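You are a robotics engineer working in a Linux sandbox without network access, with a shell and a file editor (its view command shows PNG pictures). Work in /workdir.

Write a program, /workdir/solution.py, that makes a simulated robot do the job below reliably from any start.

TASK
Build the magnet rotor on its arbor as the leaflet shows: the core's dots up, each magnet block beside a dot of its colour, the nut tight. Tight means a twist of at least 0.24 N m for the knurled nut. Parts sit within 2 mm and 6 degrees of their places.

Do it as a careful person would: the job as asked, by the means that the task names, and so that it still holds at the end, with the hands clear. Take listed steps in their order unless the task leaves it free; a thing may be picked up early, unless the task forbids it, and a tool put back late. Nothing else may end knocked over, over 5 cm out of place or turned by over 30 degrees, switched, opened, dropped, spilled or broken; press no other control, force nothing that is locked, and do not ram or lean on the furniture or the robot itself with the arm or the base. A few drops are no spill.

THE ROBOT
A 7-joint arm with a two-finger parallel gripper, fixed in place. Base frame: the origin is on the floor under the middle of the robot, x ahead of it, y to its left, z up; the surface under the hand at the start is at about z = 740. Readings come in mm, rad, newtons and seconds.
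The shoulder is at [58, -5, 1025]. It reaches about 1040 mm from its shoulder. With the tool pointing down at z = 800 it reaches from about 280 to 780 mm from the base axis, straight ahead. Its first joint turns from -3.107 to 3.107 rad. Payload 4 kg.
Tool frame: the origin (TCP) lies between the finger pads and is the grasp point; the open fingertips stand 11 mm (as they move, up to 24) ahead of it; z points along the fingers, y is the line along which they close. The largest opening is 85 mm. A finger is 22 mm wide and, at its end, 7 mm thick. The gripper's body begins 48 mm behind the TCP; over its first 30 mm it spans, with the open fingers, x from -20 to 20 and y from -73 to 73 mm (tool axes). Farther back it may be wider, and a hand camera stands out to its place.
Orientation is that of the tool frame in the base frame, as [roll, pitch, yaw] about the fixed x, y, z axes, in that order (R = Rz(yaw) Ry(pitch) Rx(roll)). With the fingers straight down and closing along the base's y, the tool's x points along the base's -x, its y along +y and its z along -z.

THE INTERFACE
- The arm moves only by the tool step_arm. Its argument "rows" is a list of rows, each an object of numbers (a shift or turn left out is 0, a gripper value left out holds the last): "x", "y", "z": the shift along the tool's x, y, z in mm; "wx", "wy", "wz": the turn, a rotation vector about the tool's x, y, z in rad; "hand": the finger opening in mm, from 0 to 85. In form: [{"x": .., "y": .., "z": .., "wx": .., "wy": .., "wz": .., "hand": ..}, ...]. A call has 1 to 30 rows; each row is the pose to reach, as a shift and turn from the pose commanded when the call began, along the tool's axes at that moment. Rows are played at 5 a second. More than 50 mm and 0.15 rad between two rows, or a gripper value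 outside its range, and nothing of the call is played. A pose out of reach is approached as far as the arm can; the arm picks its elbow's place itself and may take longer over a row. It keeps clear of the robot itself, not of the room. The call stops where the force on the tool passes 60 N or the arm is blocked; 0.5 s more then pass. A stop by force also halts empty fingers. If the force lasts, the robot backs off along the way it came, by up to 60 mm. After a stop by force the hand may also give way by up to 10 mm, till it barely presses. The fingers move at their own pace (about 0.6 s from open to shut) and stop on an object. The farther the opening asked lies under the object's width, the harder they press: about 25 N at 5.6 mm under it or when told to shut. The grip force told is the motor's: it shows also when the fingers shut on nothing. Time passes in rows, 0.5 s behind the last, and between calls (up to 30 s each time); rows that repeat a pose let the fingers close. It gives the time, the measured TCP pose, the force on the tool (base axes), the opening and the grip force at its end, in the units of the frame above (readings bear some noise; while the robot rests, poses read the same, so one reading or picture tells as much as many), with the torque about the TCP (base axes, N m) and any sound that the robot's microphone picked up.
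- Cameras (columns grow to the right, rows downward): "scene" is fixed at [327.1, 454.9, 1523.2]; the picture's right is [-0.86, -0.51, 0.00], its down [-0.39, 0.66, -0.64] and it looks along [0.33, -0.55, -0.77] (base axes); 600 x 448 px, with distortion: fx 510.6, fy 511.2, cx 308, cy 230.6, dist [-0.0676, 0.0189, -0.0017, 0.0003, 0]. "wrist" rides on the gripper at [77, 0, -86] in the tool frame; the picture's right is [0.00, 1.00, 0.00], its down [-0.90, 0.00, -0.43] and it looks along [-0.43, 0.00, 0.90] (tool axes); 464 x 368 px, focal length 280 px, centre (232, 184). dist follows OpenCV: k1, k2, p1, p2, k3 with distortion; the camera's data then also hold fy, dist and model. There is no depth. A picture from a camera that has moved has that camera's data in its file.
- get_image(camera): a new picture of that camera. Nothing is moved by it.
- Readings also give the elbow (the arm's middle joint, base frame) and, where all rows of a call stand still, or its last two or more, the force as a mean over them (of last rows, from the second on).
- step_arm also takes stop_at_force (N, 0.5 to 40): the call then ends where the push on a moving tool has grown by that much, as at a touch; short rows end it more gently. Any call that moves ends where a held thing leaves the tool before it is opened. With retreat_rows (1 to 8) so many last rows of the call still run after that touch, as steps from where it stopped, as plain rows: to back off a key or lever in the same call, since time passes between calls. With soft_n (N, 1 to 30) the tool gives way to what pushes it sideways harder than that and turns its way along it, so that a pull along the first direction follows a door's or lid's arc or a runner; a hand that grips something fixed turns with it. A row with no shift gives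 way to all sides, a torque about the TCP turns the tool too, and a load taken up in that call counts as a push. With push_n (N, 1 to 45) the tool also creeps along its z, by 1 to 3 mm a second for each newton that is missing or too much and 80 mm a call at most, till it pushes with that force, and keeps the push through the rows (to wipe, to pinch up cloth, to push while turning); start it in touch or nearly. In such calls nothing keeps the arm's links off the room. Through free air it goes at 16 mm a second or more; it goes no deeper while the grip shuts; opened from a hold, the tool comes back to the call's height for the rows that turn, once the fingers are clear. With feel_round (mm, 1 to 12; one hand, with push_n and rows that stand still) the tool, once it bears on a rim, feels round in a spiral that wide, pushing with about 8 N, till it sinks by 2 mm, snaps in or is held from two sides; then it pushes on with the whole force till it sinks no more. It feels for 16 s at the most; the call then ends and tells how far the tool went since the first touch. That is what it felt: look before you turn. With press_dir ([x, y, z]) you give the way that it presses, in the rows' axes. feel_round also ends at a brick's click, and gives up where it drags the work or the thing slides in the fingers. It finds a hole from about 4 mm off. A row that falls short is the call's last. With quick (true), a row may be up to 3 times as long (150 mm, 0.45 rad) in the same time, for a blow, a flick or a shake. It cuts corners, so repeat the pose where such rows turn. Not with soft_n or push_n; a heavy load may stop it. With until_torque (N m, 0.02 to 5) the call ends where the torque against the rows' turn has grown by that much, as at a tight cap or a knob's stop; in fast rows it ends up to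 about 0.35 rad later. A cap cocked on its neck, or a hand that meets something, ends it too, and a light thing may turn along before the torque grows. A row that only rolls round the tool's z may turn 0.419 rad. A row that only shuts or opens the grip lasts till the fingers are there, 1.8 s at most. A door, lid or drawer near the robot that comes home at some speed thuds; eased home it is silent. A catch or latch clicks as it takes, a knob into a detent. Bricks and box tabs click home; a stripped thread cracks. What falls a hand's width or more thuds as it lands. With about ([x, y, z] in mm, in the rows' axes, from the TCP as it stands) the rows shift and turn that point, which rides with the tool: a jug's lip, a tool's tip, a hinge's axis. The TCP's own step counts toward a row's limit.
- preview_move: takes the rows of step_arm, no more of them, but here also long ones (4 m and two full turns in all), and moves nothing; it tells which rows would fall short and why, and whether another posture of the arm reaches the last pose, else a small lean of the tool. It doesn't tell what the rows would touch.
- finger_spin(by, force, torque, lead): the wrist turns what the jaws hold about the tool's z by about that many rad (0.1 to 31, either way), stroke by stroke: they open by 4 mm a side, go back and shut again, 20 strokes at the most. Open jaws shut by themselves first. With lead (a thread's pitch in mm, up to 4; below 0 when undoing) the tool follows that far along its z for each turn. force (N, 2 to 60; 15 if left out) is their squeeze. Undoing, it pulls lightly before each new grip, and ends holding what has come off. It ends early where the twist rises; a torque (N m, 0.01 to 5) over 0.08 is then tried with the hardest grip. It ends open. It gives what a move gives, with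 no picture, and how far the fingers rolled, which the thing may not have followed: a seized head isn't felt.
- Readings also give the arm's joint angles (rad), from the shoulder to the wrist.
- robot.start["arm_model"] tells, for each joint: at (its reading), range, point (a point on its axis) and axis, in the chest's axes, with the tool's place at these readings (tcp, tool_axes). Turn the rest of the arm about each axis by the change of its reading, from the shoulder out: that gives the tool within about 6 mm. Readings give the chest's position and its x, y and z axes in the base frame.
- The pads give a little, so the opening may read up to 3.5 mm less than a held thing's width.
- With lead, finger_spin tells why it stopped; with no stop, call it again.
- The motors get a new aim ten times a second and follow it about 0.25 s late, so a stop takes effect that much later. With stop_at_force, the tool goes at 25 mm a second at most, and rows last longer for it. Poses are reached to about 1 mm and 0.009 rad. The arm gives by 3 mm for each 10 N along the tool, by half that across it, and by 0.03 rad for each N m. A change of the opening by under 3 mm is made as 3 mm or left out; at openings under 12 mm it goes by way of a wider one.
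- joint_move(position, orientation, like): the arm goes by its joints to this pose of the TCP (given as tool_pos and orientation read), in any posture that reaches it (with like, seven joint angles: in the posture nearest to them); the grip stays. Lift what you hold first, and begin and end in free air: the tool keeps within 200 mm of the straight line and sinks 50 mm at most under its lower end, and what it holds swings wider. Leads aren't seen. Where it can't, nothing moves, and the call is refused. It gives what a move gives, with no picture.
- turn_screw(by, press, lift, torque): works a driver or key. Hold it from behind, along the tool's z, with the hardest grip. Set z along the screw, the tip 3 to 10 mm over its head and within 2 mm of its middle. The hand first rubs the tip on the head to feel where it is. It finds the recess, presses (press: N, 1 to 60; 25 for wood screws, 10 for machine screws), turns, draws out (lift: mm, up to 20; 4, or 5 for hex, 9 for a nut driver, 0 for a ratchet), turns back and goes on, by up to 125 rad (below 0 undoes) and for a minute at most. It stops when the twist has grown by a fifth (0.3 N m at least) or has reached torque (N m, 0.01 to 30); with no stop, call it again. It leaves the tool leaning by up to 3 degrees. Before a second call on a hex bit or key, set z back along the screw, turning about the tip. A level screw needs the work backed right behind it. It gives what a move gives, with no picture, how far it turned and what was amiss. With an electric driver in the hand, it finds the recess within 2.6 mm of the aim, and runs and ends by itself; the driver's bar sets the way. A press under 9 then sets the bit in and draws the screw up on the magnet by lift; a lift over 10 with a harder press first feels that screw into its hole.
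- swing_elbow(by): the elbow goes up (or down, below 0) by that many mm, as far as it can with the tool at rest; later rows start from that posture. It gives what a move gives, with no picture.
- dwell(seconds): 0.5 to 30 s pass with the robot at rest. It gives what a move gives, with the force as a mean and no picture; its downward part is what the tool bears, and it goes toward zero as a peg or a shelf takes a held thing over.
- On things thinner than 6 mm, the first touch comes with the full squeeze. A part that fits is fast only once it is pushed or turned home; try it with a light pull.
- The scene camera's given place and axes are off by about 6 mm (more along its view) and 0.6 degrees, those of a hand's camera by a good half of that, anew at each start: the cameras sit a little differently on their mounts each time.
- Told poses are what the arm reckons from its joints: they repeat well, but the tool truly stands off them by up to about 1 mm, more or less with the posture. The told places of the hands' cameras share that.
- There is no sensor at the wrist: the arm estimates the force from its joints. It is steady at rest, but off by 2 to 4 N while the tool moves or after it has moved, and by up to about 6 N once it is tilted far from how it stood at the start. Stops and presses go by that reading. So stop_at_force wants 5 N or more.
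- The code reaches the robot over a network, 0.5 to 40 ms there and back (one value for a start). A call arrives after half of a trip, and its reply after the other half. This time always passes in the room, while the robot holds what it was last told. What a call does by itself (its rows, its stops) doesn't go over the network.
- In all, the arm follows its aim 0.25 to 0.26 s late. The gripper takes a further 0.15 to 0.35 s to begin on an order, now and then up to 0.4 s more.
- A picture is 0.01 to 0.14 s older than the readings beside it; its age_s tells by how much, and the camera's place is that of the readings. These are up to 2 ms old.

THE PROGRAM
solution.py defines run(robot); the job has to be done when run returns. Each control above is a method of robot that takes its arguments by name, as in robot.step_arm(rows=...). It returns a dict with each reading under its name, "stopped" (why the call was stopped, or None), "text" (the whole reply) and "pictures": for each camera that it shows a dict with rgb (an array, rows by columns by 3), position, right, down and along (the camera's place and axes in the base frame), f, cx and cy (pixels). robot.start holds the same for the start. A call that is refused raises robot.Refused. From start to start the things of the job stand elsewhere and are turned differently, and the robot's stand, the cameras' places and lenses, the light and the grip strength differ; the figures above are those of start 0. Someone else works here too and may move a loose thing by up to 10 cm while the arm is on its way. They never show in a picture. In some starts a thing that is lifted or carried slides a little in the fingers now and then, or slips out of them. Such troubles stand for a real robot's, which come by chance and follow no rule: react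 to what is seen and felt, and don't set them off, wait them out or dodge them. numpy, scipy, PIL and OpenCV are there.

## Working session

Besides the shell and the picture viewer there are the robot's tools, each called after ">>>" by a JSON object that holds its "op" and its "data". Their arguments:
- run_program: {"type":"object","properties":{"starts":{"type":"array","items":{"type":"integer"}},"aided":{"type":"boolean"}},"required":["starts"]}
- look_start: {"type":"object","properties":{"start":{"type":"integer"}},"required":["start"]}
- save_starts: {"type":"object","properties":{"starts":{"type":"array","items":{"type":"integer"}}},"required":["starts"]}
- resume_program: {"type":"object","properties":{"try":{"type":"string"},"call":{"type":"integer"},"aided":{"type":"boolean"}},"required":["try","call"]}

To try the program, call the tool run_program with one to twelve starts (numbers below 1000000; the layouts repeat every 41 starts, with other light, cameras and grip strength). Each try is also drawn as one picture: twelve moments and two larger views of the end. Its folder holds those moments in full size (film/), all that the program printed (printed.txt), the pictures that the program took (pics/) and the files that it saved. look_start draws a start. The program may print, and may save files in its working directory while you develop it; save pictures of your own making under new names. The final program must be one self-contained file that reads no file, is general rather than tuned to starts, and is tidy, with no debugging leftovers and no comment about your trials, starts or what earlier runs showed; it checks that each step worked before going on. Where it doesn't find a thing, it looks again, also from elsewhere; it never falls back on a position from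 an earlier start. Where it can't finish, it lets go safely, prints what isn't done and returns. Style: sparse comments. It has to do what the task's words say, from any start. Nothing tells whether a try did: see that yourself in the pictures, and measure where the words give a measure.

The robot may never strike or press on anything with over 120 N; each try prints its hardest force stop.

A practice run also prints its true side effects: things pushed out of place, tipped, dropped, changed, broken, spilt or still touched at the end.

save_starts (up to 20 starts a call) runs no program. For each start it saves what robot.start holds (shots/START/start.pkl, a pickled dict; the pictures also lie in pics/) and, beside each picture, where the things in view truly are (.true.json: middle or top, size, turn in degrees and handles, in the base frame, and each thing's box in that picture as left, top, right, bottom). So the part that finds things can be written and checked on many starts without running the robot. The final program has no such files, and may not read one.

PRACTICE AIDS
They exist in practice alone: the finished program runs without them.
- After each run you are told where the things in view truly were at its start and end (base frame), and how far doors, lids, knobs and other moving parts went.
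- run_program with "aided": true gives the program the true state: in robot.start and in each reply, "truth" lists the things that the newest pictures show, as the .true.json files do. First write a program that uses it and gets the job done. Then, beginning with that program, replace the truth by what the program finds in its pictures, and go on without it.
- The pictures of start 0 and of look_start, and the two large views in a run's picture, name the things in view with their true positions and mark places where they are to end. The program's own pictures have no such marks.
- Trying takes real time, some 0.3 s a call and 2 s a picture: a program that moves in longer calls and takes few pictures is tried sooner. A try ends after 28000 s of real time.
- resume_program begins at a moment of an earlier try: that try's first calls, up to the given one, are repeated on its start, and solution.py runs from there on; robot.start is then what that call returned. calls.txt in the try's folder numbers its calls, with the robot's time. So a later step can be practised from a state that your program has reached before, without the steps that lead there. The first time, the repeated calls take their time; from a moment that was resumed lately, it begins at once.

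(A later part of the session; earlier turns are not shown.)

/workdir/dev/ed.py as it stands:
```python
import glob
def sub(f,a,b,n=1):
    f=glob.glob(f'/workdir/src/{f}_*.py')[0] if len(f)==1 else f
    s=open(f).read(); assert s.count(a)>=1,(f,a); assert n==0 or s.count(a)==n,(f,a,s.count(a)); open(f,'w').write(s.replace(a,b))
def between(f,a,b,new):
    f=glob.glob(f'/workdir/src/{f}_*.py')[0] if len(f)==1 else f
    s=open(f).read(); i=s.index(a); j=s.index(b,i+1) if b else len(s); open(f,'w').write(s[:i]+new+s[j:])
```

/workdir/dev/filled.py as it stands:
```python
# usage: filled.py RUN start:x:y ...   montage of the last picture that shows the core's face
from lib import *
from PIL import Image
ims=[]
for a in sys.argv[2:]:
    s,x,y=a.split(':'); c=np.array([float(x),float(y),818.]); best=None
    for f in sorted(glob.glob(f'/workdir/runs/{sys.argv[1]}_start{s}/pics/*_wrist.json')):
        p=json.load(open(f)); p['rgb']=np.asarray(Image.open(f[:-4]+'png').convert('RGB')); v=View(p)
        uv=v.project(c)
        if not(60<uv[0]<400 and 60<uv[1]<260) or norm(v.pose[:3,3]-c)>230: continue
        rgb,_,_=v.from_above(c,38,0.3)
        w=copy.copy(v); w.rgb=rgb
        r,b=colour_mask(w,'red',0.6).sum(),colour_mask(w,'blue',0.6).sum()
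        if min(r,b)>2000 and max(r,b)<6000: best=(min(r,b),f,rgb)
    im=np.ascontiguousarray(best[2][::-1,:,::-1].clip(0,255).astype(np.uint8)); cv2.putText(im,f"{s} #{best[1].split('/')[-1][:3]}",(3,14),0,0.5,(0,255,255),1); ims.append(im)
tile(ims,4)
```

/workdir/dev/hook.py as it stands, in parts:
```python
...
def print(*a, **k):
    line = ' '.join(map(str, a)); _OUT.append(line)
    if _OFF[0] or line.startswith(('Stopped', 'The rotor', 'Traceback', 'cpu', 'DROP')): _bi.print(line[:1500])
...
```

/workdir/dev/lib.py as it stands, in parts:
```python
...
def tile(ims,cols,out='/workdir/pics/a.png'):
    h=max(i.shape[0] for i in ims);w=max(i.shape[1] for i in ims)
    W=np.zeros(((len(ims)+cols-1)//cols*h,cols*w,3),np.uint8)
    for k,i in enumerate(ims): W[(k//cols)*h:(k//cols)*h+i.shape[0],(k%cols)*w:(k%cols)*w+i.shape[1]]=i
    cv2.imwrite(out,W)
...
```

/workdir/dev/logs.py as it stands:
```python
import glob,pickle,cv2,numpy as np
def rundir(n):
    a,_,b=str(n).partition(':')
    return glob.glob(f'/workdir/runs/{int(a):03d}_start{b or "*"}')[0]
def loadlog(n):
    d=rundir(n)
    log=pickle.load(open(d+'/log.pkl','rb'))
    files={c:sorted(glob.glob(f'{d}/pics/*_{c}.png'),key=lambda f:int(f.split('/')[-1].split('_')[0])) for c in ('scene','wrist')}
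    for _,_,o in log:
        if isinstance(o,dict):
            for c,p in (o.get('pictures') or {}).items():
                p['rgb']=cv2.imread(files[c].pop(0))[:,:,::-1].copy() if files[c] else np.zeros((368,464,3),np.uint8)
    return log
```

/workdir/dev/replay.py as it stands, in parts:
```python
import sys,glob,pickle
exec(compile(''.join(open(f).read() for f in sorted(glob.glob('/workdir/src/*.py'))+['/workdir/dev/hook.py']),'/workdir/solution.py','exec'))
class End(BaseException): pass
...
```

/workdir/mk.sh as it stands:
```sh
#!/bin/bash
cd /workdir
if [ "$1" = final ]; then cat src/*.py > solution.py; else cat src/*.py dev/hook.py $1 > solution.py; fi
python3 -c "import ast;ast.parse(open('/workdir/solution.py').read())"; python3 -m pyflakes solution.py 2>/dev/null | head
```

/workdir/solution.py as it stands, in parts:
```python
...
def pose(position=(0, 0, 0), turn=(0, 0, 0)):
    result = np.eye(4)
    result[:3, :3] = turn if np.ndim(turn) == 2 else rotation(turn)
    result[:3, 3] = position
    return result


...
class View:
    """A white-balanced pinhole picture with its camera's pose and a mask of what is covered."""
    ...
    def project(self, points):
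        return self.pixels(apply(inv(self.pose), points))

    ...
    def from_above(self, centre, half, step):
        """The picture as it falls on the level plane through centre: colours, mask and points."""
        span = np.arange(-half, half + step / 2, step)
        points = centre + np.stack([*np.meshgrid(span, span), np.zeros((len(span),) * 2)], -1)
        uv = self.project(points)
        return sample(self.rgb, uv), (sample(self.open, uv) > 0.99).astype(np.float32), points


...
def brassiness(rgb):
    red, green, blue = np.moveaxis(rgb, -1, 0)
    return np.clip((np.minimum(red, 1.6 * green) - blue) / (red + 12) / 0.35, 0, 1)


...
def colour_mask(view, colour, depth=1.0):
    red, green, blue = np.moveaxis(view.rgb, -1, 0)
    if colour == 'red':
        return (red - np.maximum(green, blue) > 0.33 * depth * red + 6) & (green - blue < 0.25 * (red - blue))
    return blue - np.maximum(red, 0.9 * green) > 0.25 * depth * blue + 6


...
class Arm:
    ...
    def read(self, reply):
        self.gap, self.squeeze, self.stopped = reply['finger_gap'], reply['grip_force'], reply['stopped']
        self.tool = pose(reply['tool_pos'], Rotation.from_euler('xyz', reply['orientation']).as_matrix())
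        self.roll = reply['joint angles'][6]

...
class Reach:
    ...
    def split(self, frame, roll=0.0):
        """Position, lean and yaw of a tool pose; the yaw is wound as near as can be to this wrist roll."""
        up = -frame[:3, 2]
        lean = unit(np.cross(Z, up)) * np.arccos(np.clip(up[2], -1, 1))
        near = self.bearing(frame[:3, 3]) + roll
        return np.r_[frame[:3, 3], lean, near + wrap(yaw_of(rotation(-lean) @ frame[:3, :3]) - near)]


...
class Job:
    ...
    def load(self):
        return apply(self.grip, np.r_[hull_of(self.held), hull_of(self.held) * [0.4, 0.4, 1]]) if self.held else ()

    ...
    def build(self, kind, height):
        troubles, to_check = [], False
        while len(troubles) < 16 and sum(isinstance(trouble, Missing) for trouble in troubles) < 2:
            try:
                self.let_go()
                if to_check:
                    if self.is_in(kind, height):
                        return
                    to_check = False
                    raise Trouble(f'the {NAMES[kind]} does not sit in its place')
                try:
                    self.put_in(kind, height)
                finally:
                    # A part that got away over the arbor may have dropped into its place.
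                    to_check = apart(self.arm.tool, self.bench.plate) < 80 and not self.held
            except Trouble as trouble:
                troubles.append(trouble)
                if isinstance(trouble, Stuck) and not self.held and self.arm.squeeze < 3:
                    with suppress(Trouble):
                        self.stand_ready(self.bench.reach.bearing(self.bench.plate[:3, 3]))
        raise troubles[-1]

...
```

View /workdir/pics/a.png

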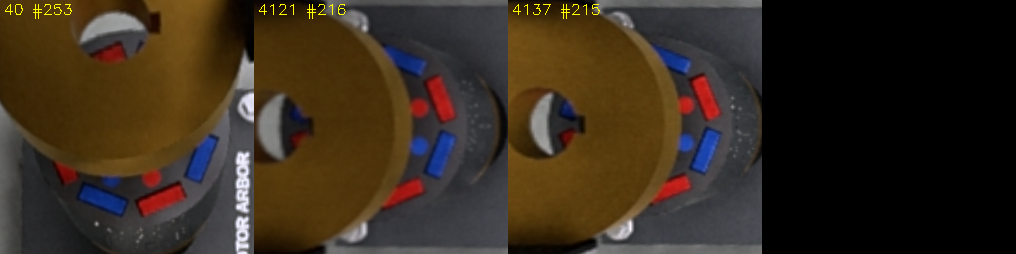

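View /workdir/runs/026_start4137/film.png

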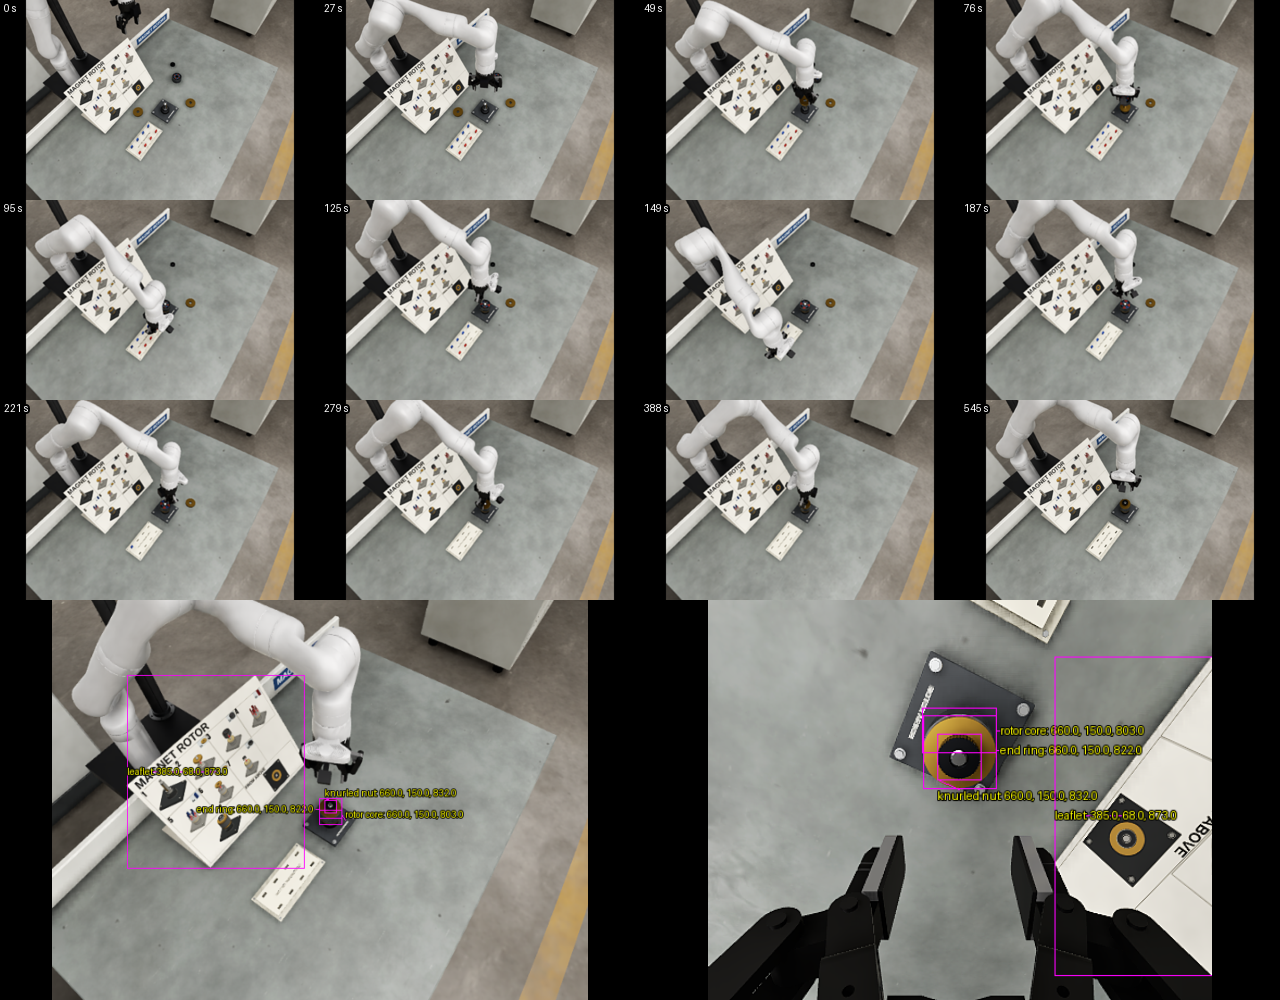

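```bash
cd /workdir; python3 - <<'EOF'
import sys; sys.path.insert(0,'/workdir/dev')
from ed import *
sub('i','''                troubles.append(trouble)
''','''                print(f'Setback: {trouble}.')
                troubles.append(trouble)
''',1)
EOF
./mk.sh final; cp -r src src_v6; python3 -c "import ast;ast.parse(open('solution.py').read())"; sed -n '/def build/,/raise troubles/p' solution.py; cd dev; sed -i 's/if min(r,b)>2000 and max(r,b)<6000:/if min(r,b)>2000 and max(r,b)<6000 and brassiness(rgb).mean()<0.3:/' filled.py; python3 filled.py 026 40:660:250 4121:660:250 4137:660:150
```

```text
    def build(self, kind, height):
        troubles, to_check = [], False
        while len(troubles) < 16 and sum(isinstance(trouble, Missing) for trouble in troubles) < 2:
            try:
                self.let_go()
                if to_check:
                    if self.is_in(kind, height):
                        return
                    to_check = False
                    raise Trouble(f'the {NAMES[kind]} does not sit in its place')
                try:
                    self.put_in(kind, height)
                finally:
                    # A part that got away over the arbor may have dropped into its place.
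                    to_check = apart(self.arm.tool, self.bench.plate) < 80 and not self.held
            except Trouble as trouble:
                print(f'Setback: {trouble}.')
                troubles.append(trouble)
                if isinstance(trouble, Stuck) and not self.held and self.arm.squeeze < 3:
                    with suppress(Trouble):
                        self.stand_ready(self.bench.reach.bearing(self.bench.plate[:3, 3]))
        raise troubles[-1]
```

View /workdir/pics/a.png

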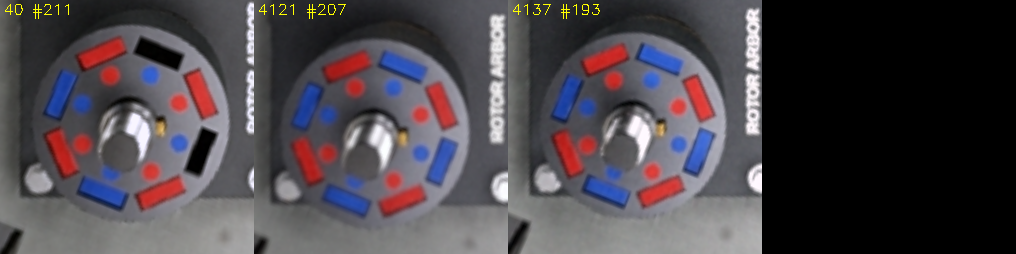

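>>> {"op": "run_program", "data": {"starts": [5002,5003,5004,5005,5006,5007,5008,5009,5013,5040,5041,5042], "aided": false}}

```text
start 5002: the program ran to its end; ended at 531 s after 227 calls; force stops 0; side effects: none; picture: runs/027_start5002/film.png
truly, at the start (base frame, mm): rotor core middle [627.0, -219.0, 755.0], turned -132.0 degrees; end ring middle [808.0, 93.0, 744.0], turned -124.0 degrees; end ring middle [549.0, -50.0, 744.0], turned -145.0 degrees; magnet block middle [655.0, 217.0, 759.0], turned 0.0 degrees; magnet block middle [705.0, 217.0, 759.0], turned 0.0 degrees; magnet block middle [655.0, 172.0, 759.0], turned 0.0 degrees; magnet block middle [705.0, 172.0, 759.0], turned 0.0 degrees; magnet block middle [655.0, 127.0, 759.0], turned 0.0 degrees; magnet block middle [705.0, 127.0, 759.0], turned 0.0 degrees; magnet block middle [655.0, 82.0, 759.0], turned 0.0 degrees; magnet block middle [705.0, 82.0, 759.0], turned 0.0 degrees; knurled nut middle [761.0, -281.0, 746.0], turned -38.0 degrees
truly, at the end (base frame, mm): rotor core middle [690.0, -50.0, 803.0], turned 179.0 degrees; end ring middle [690.0, -50.0, 822.0], turned -180.0 degrees; end ring middle [690.0, -50.0, 784.0], turned 180.0 degrees; knurled nut middle [690.0, -50.0, 832.0], turned -50.0 degrees; leaflet middle [1001.0, -111.0, 873.0], turned -99.0 degrees
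The rotor is built and its nut is tight.

start 5003: the program ran to its end; ended at 578 s after 249 calls; force stops 0; side effects: none; picture: runs/027_start5003/film.png
truly, at the start (base frame, mm): rotor core middle [535.0, 367.0, 755.0], turned 139.0 degrees; end ring middle [817.0, 88.0, 744.0], turned -116.0 degrees; end ring middle [805.0, 296.0, 744.0], turned -3.0 degrees; magnet block middle [695.0, -17.0, 759.0], turned -180.0 degrees; magnet block middle [645.0, -17.0, 759.0], turned -180.0 degrees; magnet block middle [695.0, 28.0, 759.0], turned -180.0 degrees; magnet block middle [645.0, 28.0, 759.0], turned -180.0 degrees; magnet block middle [695.0, 73.0, 759.0], turned -180.0 degrees; magnet block middle [645.0, 73.0, 759.0], turned -180.0 degrees; magnet block middle [695.0, 118.0, 759.0], turned -180.0 degrees; magnet block middle [645.0, 118.0, 759.0], turned -180.0 degrees; knurled nut middle [657.0, 499.0, 746.0], turned -79.0 degrees
truly, at the end (base frame, mm): rotor core middle [660.0, 250.0, 803.0], turned 0.0 degrees; end ring middle [660.0, 250.0, 822.0], turned 1.0 degrees; end ring middle [660.0, 250.0, 784.0], turned 0.0 degrees; knurled nut middle [660.0, 250.0, 832.0], turned -91.0 degrees; leaflet middle [354.0, 184.0, 873.0], turned 92.0 degrees
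Setback: the end ring left the fingers.
The rotor is built and its nut is tight.

start 5004: the program ran to its end; ended at 598 s after 242 calls; force stops 0; side effects: none; picture: runs/027_start5004/film.png
truly, at the start (base frame, mm): rotor core middle [652.0, -31.0, 755.0], turned -88.0 degrees; end ring middle [824.0, 258.0, 744.0], turned 73.0 degrees; end ring middle [797.0, 84.0, 744.0], turned -33.0 degrees; magnet block middle [655.0, 367.0, 759.0], turned 0.0 degrees; magnet block middle [705.0, 367.0, 759.0], turned 0.0 degrees; magnet block middle [655.0, 322.0, 759.0], turned 0.0 degrees; magnet block middle [705.0, 322.0, 759.0], turned 0.0 degrees; magnet block middle [655.0, 277.0, 759.0], turned 0.0 degrees; magnet block middle [705.0, 277.0, 759.0], turned 0.0 degrees; magnet block middle [655.0, 232.0, 759.0], turned 0.0 degrees; magnet block middle [705.0, 232.0, 759.0], turned 0.0 degrees; knurled nut middle [790.0, -10.0, 746.0], turned 48.0 degrees
truly, at the end (base frame, mm): rotor core middle [690.0, 100.0, 803.0], turned 179.0 degrees; end ring middle [690.0, 100.0, 822.0], turned 179.0 degrees; end ring middle [690.0, 100.0, 784.0], turned 179.0 degrees; knurled nut middle [690.0, 100.0, 832.0], turned 38.0 degrees; leaflet middle [1026.0, 135.0, 873.0], turned -91.0 degrees
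The rotor is built and its nut is tight.

start 5005: the program ran to its end; ended at 519 s after 217 calls; force stops 0; side effects: none; picture: runs/027_start5005/film.png
truly, at the start (base frame, mm): rotor core middle [765.0, 5.0, 755.0], turned -147.0 degrees; end ring middle [537.0, -62.0, 744.0], turned 111.0 degrees; end ring middle [685.0, -217.0, 744.0], turned -154.0 degrees; magnet block middle [605.0, 317.0, 759.0], turned 0.0 degrees; magnet block middle [655.0, 317.0, 759.0], turned 0.0 degrees; magnet block middle [605.0, 272.0, 759.0], turned 0.0 degrees; magnet block middle [655.0, 272.0, 759.0], turned 0.0 degrees; magnet block middle [605.0, 227.0, 759.0], turned 0.0 degrees; magnet block middle [655.0, 227.0, 759.0], turned 0.0 degrees; magnet block middle [605.0, 182.0, 759.0], turned 0.0 degrees; magnet block middle [655.0, 182.0, 759.0], turned 0.0 degrees; knurled nut middle [771.0, -201.0, 746.0], turned 4.0 degrees
truly, at the end (base frame, mm): rotor core middle [640.0, 50.0, 803.0], turned -177.0 degrees; end ring middle [640.0, 50.0, 784.0], turned -179.0 degrees; end ring middle [640.0, 50.0, 822.0], turned 179.0 degrees; knurled nut middle [640.0, 50.0, 832.0], turned 23.0 degrees; leaflet middle [958.0, 26.0, 873.0], turned -96.0 degrees
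The rotor is built and its nut is tight.

start 5006: the program ran to its end; ended at 543 s after 217 calls; force stops 0; side effects: none; picture: runs/027_start5006/film.png
truly, at the start (base frame, mm): rotor core middle [747.0, -106.0, 755.0], turned 39.0 degrees; end ring middle [597.0, -300.0, 744.0], turned -104.0 degrees; end ring middle [604.0, -178.0, 744.0], turned 105.0 degrees; magnet block middle [605.0, 268.0, 759.0], turned 0.0 degrees; magnet block middle [655.0, 268.0, 759.0], turned 0.0 degrees; magnet block middle [605.0, 223.0, 759.0], turned 0.0 degrees; magnet block middle [655.0, 223.0, 759.0], turned 0.0 degrees; magnet block middle [605.0, 178.0, 759.0], turned 0.0 degrees; magnet block middle [655.0, 178.0, 759.0], turned 0.0 degrees; magnet block middle [605.0, 133.0, 759.0], turned 0.0 degrees; magnet block middle [655.0, 133.0, 759.0], turned 0.0 degrees; knurled nut middle [744.0, -344.0, 746.0], turned 126.0 degrees
truly, at the end (base frame, mm): rotor core middle [640.0, 0.0, 803.0], turned -180.0 degrees; end ring middle [640.0, 0.0, 822.0], turned 179.0 degrees; end ring middle [640.0, 0.0, 784.0], turned -180.0 degrees; knurled nut middle [640.0, 0.0, 832.0], turned 149.0 degrees; leaflet middle [961.0, 73.0, 873.0], turned -93.0 degrees
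The rotor is built and its nut is tight.

start 5007: the program ran to its end; ended at 511 s after 208 calls; force stops 0; side effects: none; picture: runs/027_start5007/film.png
truly, at the start (base frame, mm): rotor core middle [704.0, -156.0, 755.0], turned 134.0 degrees; end ring middle [753.0, 83.0, 744.0], turned -106.0 degrees; end ring middle [586.0, -75.0, 744.0], turned -56.0 degrees; magnet block middle [605.0, 317.0, 759.0], turned 0.0 degrees; magnet block middle [655.0, 317.0, 759.0], turned 0.0 degrees; magnet block middle [605.0, 272.0, 759.0], turned 0.0 degrees; magnet block middle [655.0, 272.0, 759.0], turned 0.0 degrees; magnet block middle [605.0, 227.0, 759.0], turned 0.0 degrees; magnet block middle [655.0, 227.0, 759.0], turned 0.0 degrees; magnet block middle [605.0, 182.0, 759.0], turned 0.0 degrees; magnet block middle [655.0, 182.0, 759.0], turned 0.0 degrees; knurled nut middle [527.0, -166.0, 746.0], turned 162.0 degrees
truly, at the end (base frame, mm): rotor core middle [640.0, 50.0, 803.0], turned 180.0 degrees; end ring middle [640.0, 50.0, 784.0], turned -178.0 degrees; end ring middle [640.0, 50.0, 822.0], turned -178.0 degrees; knurled nut middle [640.0, 50.0, 832.0], turned -180.0 degrees; leaflet middle [947.0, 31.0, 873.0], turned -80.0 degrees
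The rotor is built and its nut is tight.

start 5008: the program ran to its end; ended at 511 s after 217 calls; force stops 0; side effects: none; picture: runs/027_start5008/film.png
truly, at the start (base frame, mm): rotor core middle [664.0, -139.0, 755.0], turned -110.0 degrees; end ring middle [440.0, 97.0, 744.0], turned -146.0 degrees; end ring middle [521.0, -175.0, 744.0], turned -15.0 degrees; magnet block middle [605.0, 267.0, 759.0], turned 0.0 degrees; magnet block middle [655.0, 267.0, 759.0], turned 0.0 degrees; magnet block middle [605.0, 222.0, 759.0], turned 0.0 degrees; magnet block middle [655.0, 222.0, 759.0], turned 0.0 degrees; magnet block middle [605.0, 177.0, 759.0], turned 0.0 degrees; magnet block middle [655.0, 177.0, 759.0], turned 0.0 degrees; magnet block middle [605.0, 132.0, 759.0], turned 0.0 degrees; magnet block middle [655.0, 132.0, 759.0], turned 0.0 degrees; knurled nut middle [738.0, -290.0, 746.0], turned -139.0 degrees
truly, at the end (base frame, mm): rotor core middle [640.0, 0.0, 803.0], turned -180.0 degrees; end ring middle [640.0, 0.0, 822.0], turned 179.0 degrees; end ring middle [640.0, 0.0, 784.0], turned 180.0 degrees; knurled nut middle [640.0, 0.0, 832.0], turned -120.0 degrees; leaflet middle [956.0, -78.0, 873.0], turned -94.0 degrees
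The rotor is built and its nut is tight.

start 5009: the program ran to its end; ended at 536 s after 217 calls; force stops 0; side effects: none; picture: runs/027_start5009/film.png
truly, at the start (base frame, mm): rotor core middle [663.0, -163.0, 755.0], turned -12.0 degrees; end ring middle [462.0, -7.0, 744.0], turned 43.0 degrees; end ring middle [754.0, 83.0, 744.0], turned 177.0 degrees; magnet block middle [605.0, 267.0, 759.0], turned 0.0 degrees; magnet block middle [655.0, 267.0, 759.0], turned 0.0 degrees; magnet block middle [605.0, 222.0, 759.0], turned 0.0 degrees; magnet block middle [655.0, 222.0, 759.0], turned 0.0 degrees; magnet block middle [605.0, 177.0, 759.0], turned 0.0 degrees; magnet block middle [655.0, 177.0, 759.0], turned 0.0 degrees; magnet block middle [605.0, 132.0, 759.0], turned 0.0 degrees; magnet block middle [655.0, 132.0, 759.0], turned 0.0 degrees; knurled nut middle [542.0, -198.0, 746.0], turned 95.0 degrees
truly, at the end (base frame, mm): rotor core middle [640.0, 0.0, 803.0], turned -180.0 degrees; end ring middle [640.0, 0.0, 822.0], turned -180.0 degrees; end ring middle [640.0, 0.0, 784.0], turned -180.0 degrees; knurled nut middle [640.0, 0.0, 832.0], turned 112.0 degrees; leaflet middle [934.0, -29.0, 873.0], turned -92.0 degrees
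Setback: the end ring left the fingers.
The rotor is built and its nut is tight.

start 5013: the program ran to its end; ended at 583 s after 231 calls; force stops 0; side effects: none; picture: runs/027_start5013/film.png
truly, at the start (base frame, mm): rotor core middle [549.0, 430.0, 755.0], turned 28.0 degrees; end ring middle [803.0, 213.0, 744.0], turned -6.0 degrees; end ring middle [717.0, 429.0, 744.0], turned -28.0 degrees; magnet block middle [695.0, -17.0, 759.0], turned -180.0 degrees; magnet block middle [645.0, -17.0, 759.0], turned -180.0 degrees; magnet block middle [695.0, 28.0, 759.0], turned -180.0 degrees; magnet block middle [645.0, 28.0, 759.0], turned -180.0 degrees; magnet block middle [695.0, 73.0, 759.0], turned -180.0 degrees; magnet block middle [645.0, 73.0, 759.0], turned -180.0 degrees; magnet block middle [695.0, 118.0, 759.0], turned -180.0 degrees; magnet block middle [645.0, 118.0, 759.0], turned -180.0 degrees; knurled nut middle [432.0, 527.0, 746.0], turned 16.0 degrees; leaflet middle [465.0, 150.0, 873.0], turned 90.0 degrees
truly, at the end (base frame, mm): rotor core middle [660.0, 250.0, 803.0], turned 0.0 degrees; end ring middle [660.0, 250.0, 784.0], turned 1.0 degrees; end ring middle [660.0, 250.0, 822.0], turned 0.0 degrees; knurled nut middle [660.0, 250.0, 832.0], turned -21.0 degrees; leaflet middle [465.0, 150.0, 873.0], turned 90.0 degrees
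The rotor is built and its nut is tight.

start 5040: the program ran to its end; ended at 551 s after 219 calls; force stops 0; side effects: none; picture: runs/027_start5040/film.png
truly, at the start (base frame, mm): rotor core middle [554.0, 462.0, 755.0], turned -146.0 degrees; end ring middle [567.0, 130.0, 744.0], turned 29.0 degrees; end ring middle [813.0, 299.0, 744.0], turned 32.0 degrees; magnet block middle [695.0, -17.0, 759.0], turned -180.0 degrees; magnet block middle [645.0, -17.0, 759.0], turned -180.0 degrees; magnet block middle [695.0, 28.0, 759.0], turned -180.0 degrees; magnet block middle [645.0, 28.0, 759.0], turned -180.0 degrees; magnet block middle [695.0, 73.0, 759.0], turned -180.0 degrees; magnet block middle [645.0, 73.0, 759.0], turned -180.0 degrees; magnet block middle [695.0, 118.0, 759.0], turned -180.0 degrees; magnet block middle [645.0, 118.0, 759.0], turned -180.0 degrees; knurled nut middle [637.0, 394.0, 746.0], turned 67.0 degrees; leaflet middle [362.0, 160.0, 873.0], turned 85.0 degrees
truly, at the end (base frame, mm): rotor core middle [660.0, 250.0, 803.0], turned -1.0 degrees; end ring middle [660.0, 250.0, 784.0], turned -2.0 degrees; end ring middle [660.0, 250.0, 822.0], turned 0.0 degrees; knurled nut middle [660.0, 250.0, 832.0], turned 55.0 degrees; leaflet middle [362.0, 160.0, 873.0], turned 85.0 degrees
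The rotor is built and its nut is tight.

start 5041: the program ran to its end; ended at 540 s after 227 calls; force stops 0; side effects: none; picture: runs/027_start5041/film.png
truly, at the start (base frame, mm): rotor core middle [805.0, 21.0, 755.0], turned -97.0 degrees; end ring middle [826.0, 166.0, 744.0], turned -86.0 degrees; end ring middle [679.0, -103.0, 744.0], turned 69.0 degrees; magnet block middle [655.0, 318.0, 759.0], turned 0.0 degrees; magnet block middle [705.0, 318.0, 759.0], turned 0.0 degrees; magnet block middle [655.0, 273.0, 759.0], turned 0.0 degrees; magnet block middle [705.0, 273.0, 759.0], turned 0.0 degrees; magnet block middle [655.0, 228.0, 759.0], turned 0.0 degrees; magnet block middle [705.0, 228.0, 759.0], turned 0.0 degrees; magnet block middle [655.0, 183.0, 759.0], turned 0.0 degrees; magnet block middle [705.0, 183.0, 759.0], turned 0.0 degrees; knurled nut middle [752.0, -76.0, 746.0], turned 169.0 degrees
truly, at the end (base frame, mm): rotor core middle [690.0, 50.0, 803.0], turned -179.0 degrees; end ring middle [690.0, 50.0, 822.0], turned -179.0 degrees; end ring middle [690.0, 50.0, 784.0], turned -179.0 degrees; knurled nut middle [690.0, 50.0, 832.0], turned -173.0 degrees; leaflet middle [981.0, 15.0, 873.0], turned -92.0 degrees
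The rotor is built and its nut is tight.

start 5042: the program ran to its end; ended at 594 s after 239 calls; force stops 0; side effects: none; picture: runs/027_start5042/film.png
truly, at the start (base frame, mm): rotor core middle [530.0, 370.0, 755.0], turned 129.0 degrees; end ring middle [678.0, 565.0, 744.0], turned -122.0 degrees; end ring middle [892.0, 298.0, 744.0], turned 157.0 degrees; magnet block middle [695.0, -17.0, 759.0], turned -180.0 degrees; magnet block middle [645.0, -17.0, 759.0], turned -180.0 degrees; magnet block middle [695.0, 28.0, 759.0], turned -180.0 degrees; magnet block middle [645.0, 28.0, 759.0], turned -180.0 degrees; magnet block middle [695.0, 73.0, 759.0], turned -180.0 degrees; magnet block middle [645.0, 73.0, 759.0], turned -180.0 degrees; magnet block middle [695.0, 118.0, 759.0], turned -180.0 degrees; magnet block middle [645.0, 118.0, 759.0], turned -180.0 degrees; knurled nut middle [776.0, 340.0, 746.0], turned 11.0 degrees; leaflet middle [357.0, 226.0, 873.0], turned 86.0 degrees
truly, at the end (base frame, mm): rotor core middle [660.0, 250.0, 803.0], turned -1.0 degrees; end ring middle [660.0, 250.0, 784.0], turned 0.0 degrees; end ring middle [660.0, 250.0, 822.0], turned -2.0 degrees; knurled nut middle [660.0, 250.0, 832.0], turned 1.0 degrees; leaflet middle [357.0, 226.0, 873.0], turned 86.0 degrees
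The rotor is built and its nut is tight.
```

```bash
cd /workdir/dev; cat > filled.py <<'EOF'
# usage: filled.py run:start:x:y ...   montage of the last picture that shows the core's whole face, hand empty
from lib import *
from PIL import Image
ims=[]
for a in sys.argv[1:]:
    r_,s,x,y=a.split(':'); c=np.array([float(x),float(y),818.]); best=None
    for f in sorted(glob.glob(f'/workdir/runs/{r_}_start{s}/pics/*_wrist.json')):
        p=json.load(open(f)); p['rgb']=np.asarray(Image.open(f[:-4]+'png').convert('RGB')); v=View(p)
        uv=v.project(c)
        if not(60<uv[0]<400 and 60<uv[1]<260) or norm(v.pose[:3,3]-c)>260: continue
        rgb,_,_=v.from_above(c,38,0.3)
        w=copy.copy(v); w.rgb=rgb
        r,b=colour_mask(w,'red',0.6),colour_mask(w,'blue',0.6)
        if min(r.sum(),b.sum())>1500 and (brassiness(rgb)*~r).mean()<0.15: best=(f,rgb)
    im=np.ascontiguousarray(best[1][::-1,:,::-1].clip(0,255).astype(np.uint8)); cv2.putText(im,f"{s} #{best[0].split('/')[-1][:3]}",(3,14),0,0.5,(0,255,255),1); ims.append(im)
tile(ims,5)
EOF
python3 filled.py 026:40:660:250 027:5002:690:-50 027:5003:660:250 027:5004:690:100 027:5005:640:50 027:5006:640:0 027:5007:640:50 027:5008:640:0 027:5009:640:0 027:5013:660:250 027:5040:660:250 027:5041:690:50 027:5042:660:250; cd ..; cmp solution.py runs/027_start5042/solution.py && echo same
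```

```text
same
```

View /workdir/pics/a.png

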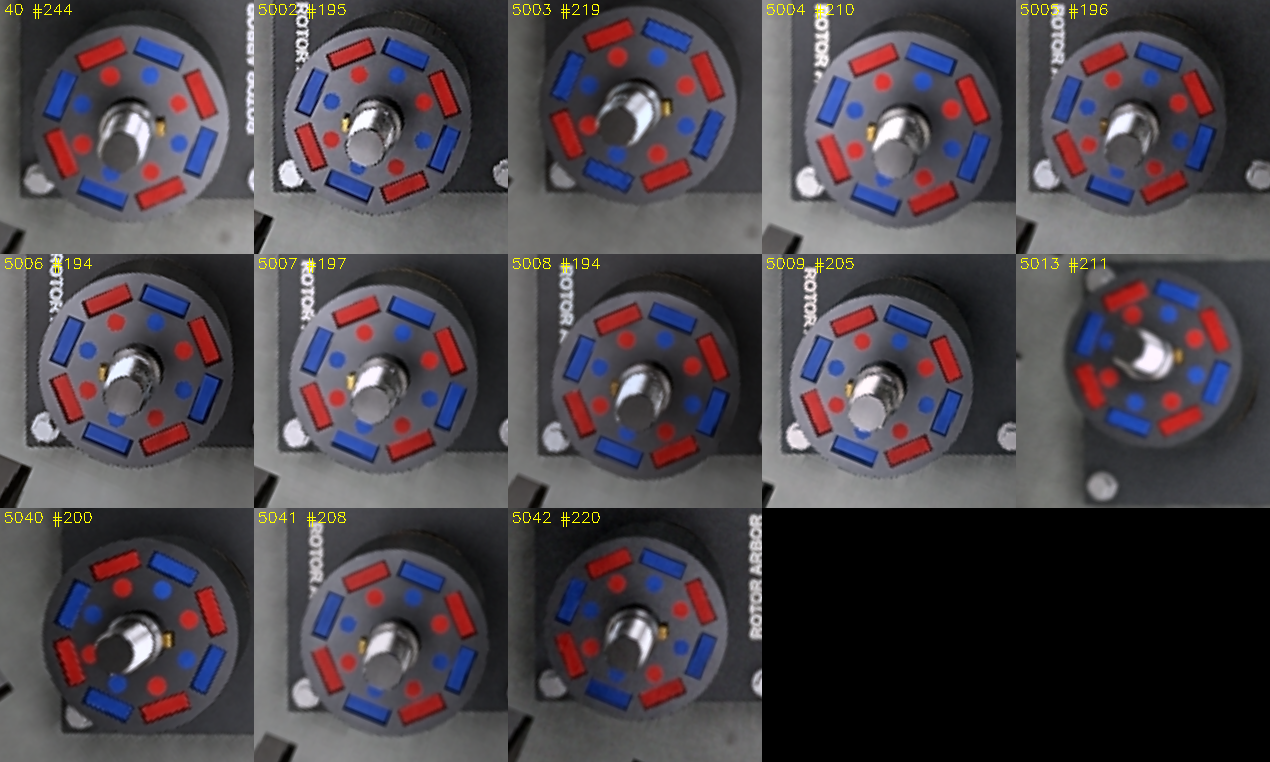

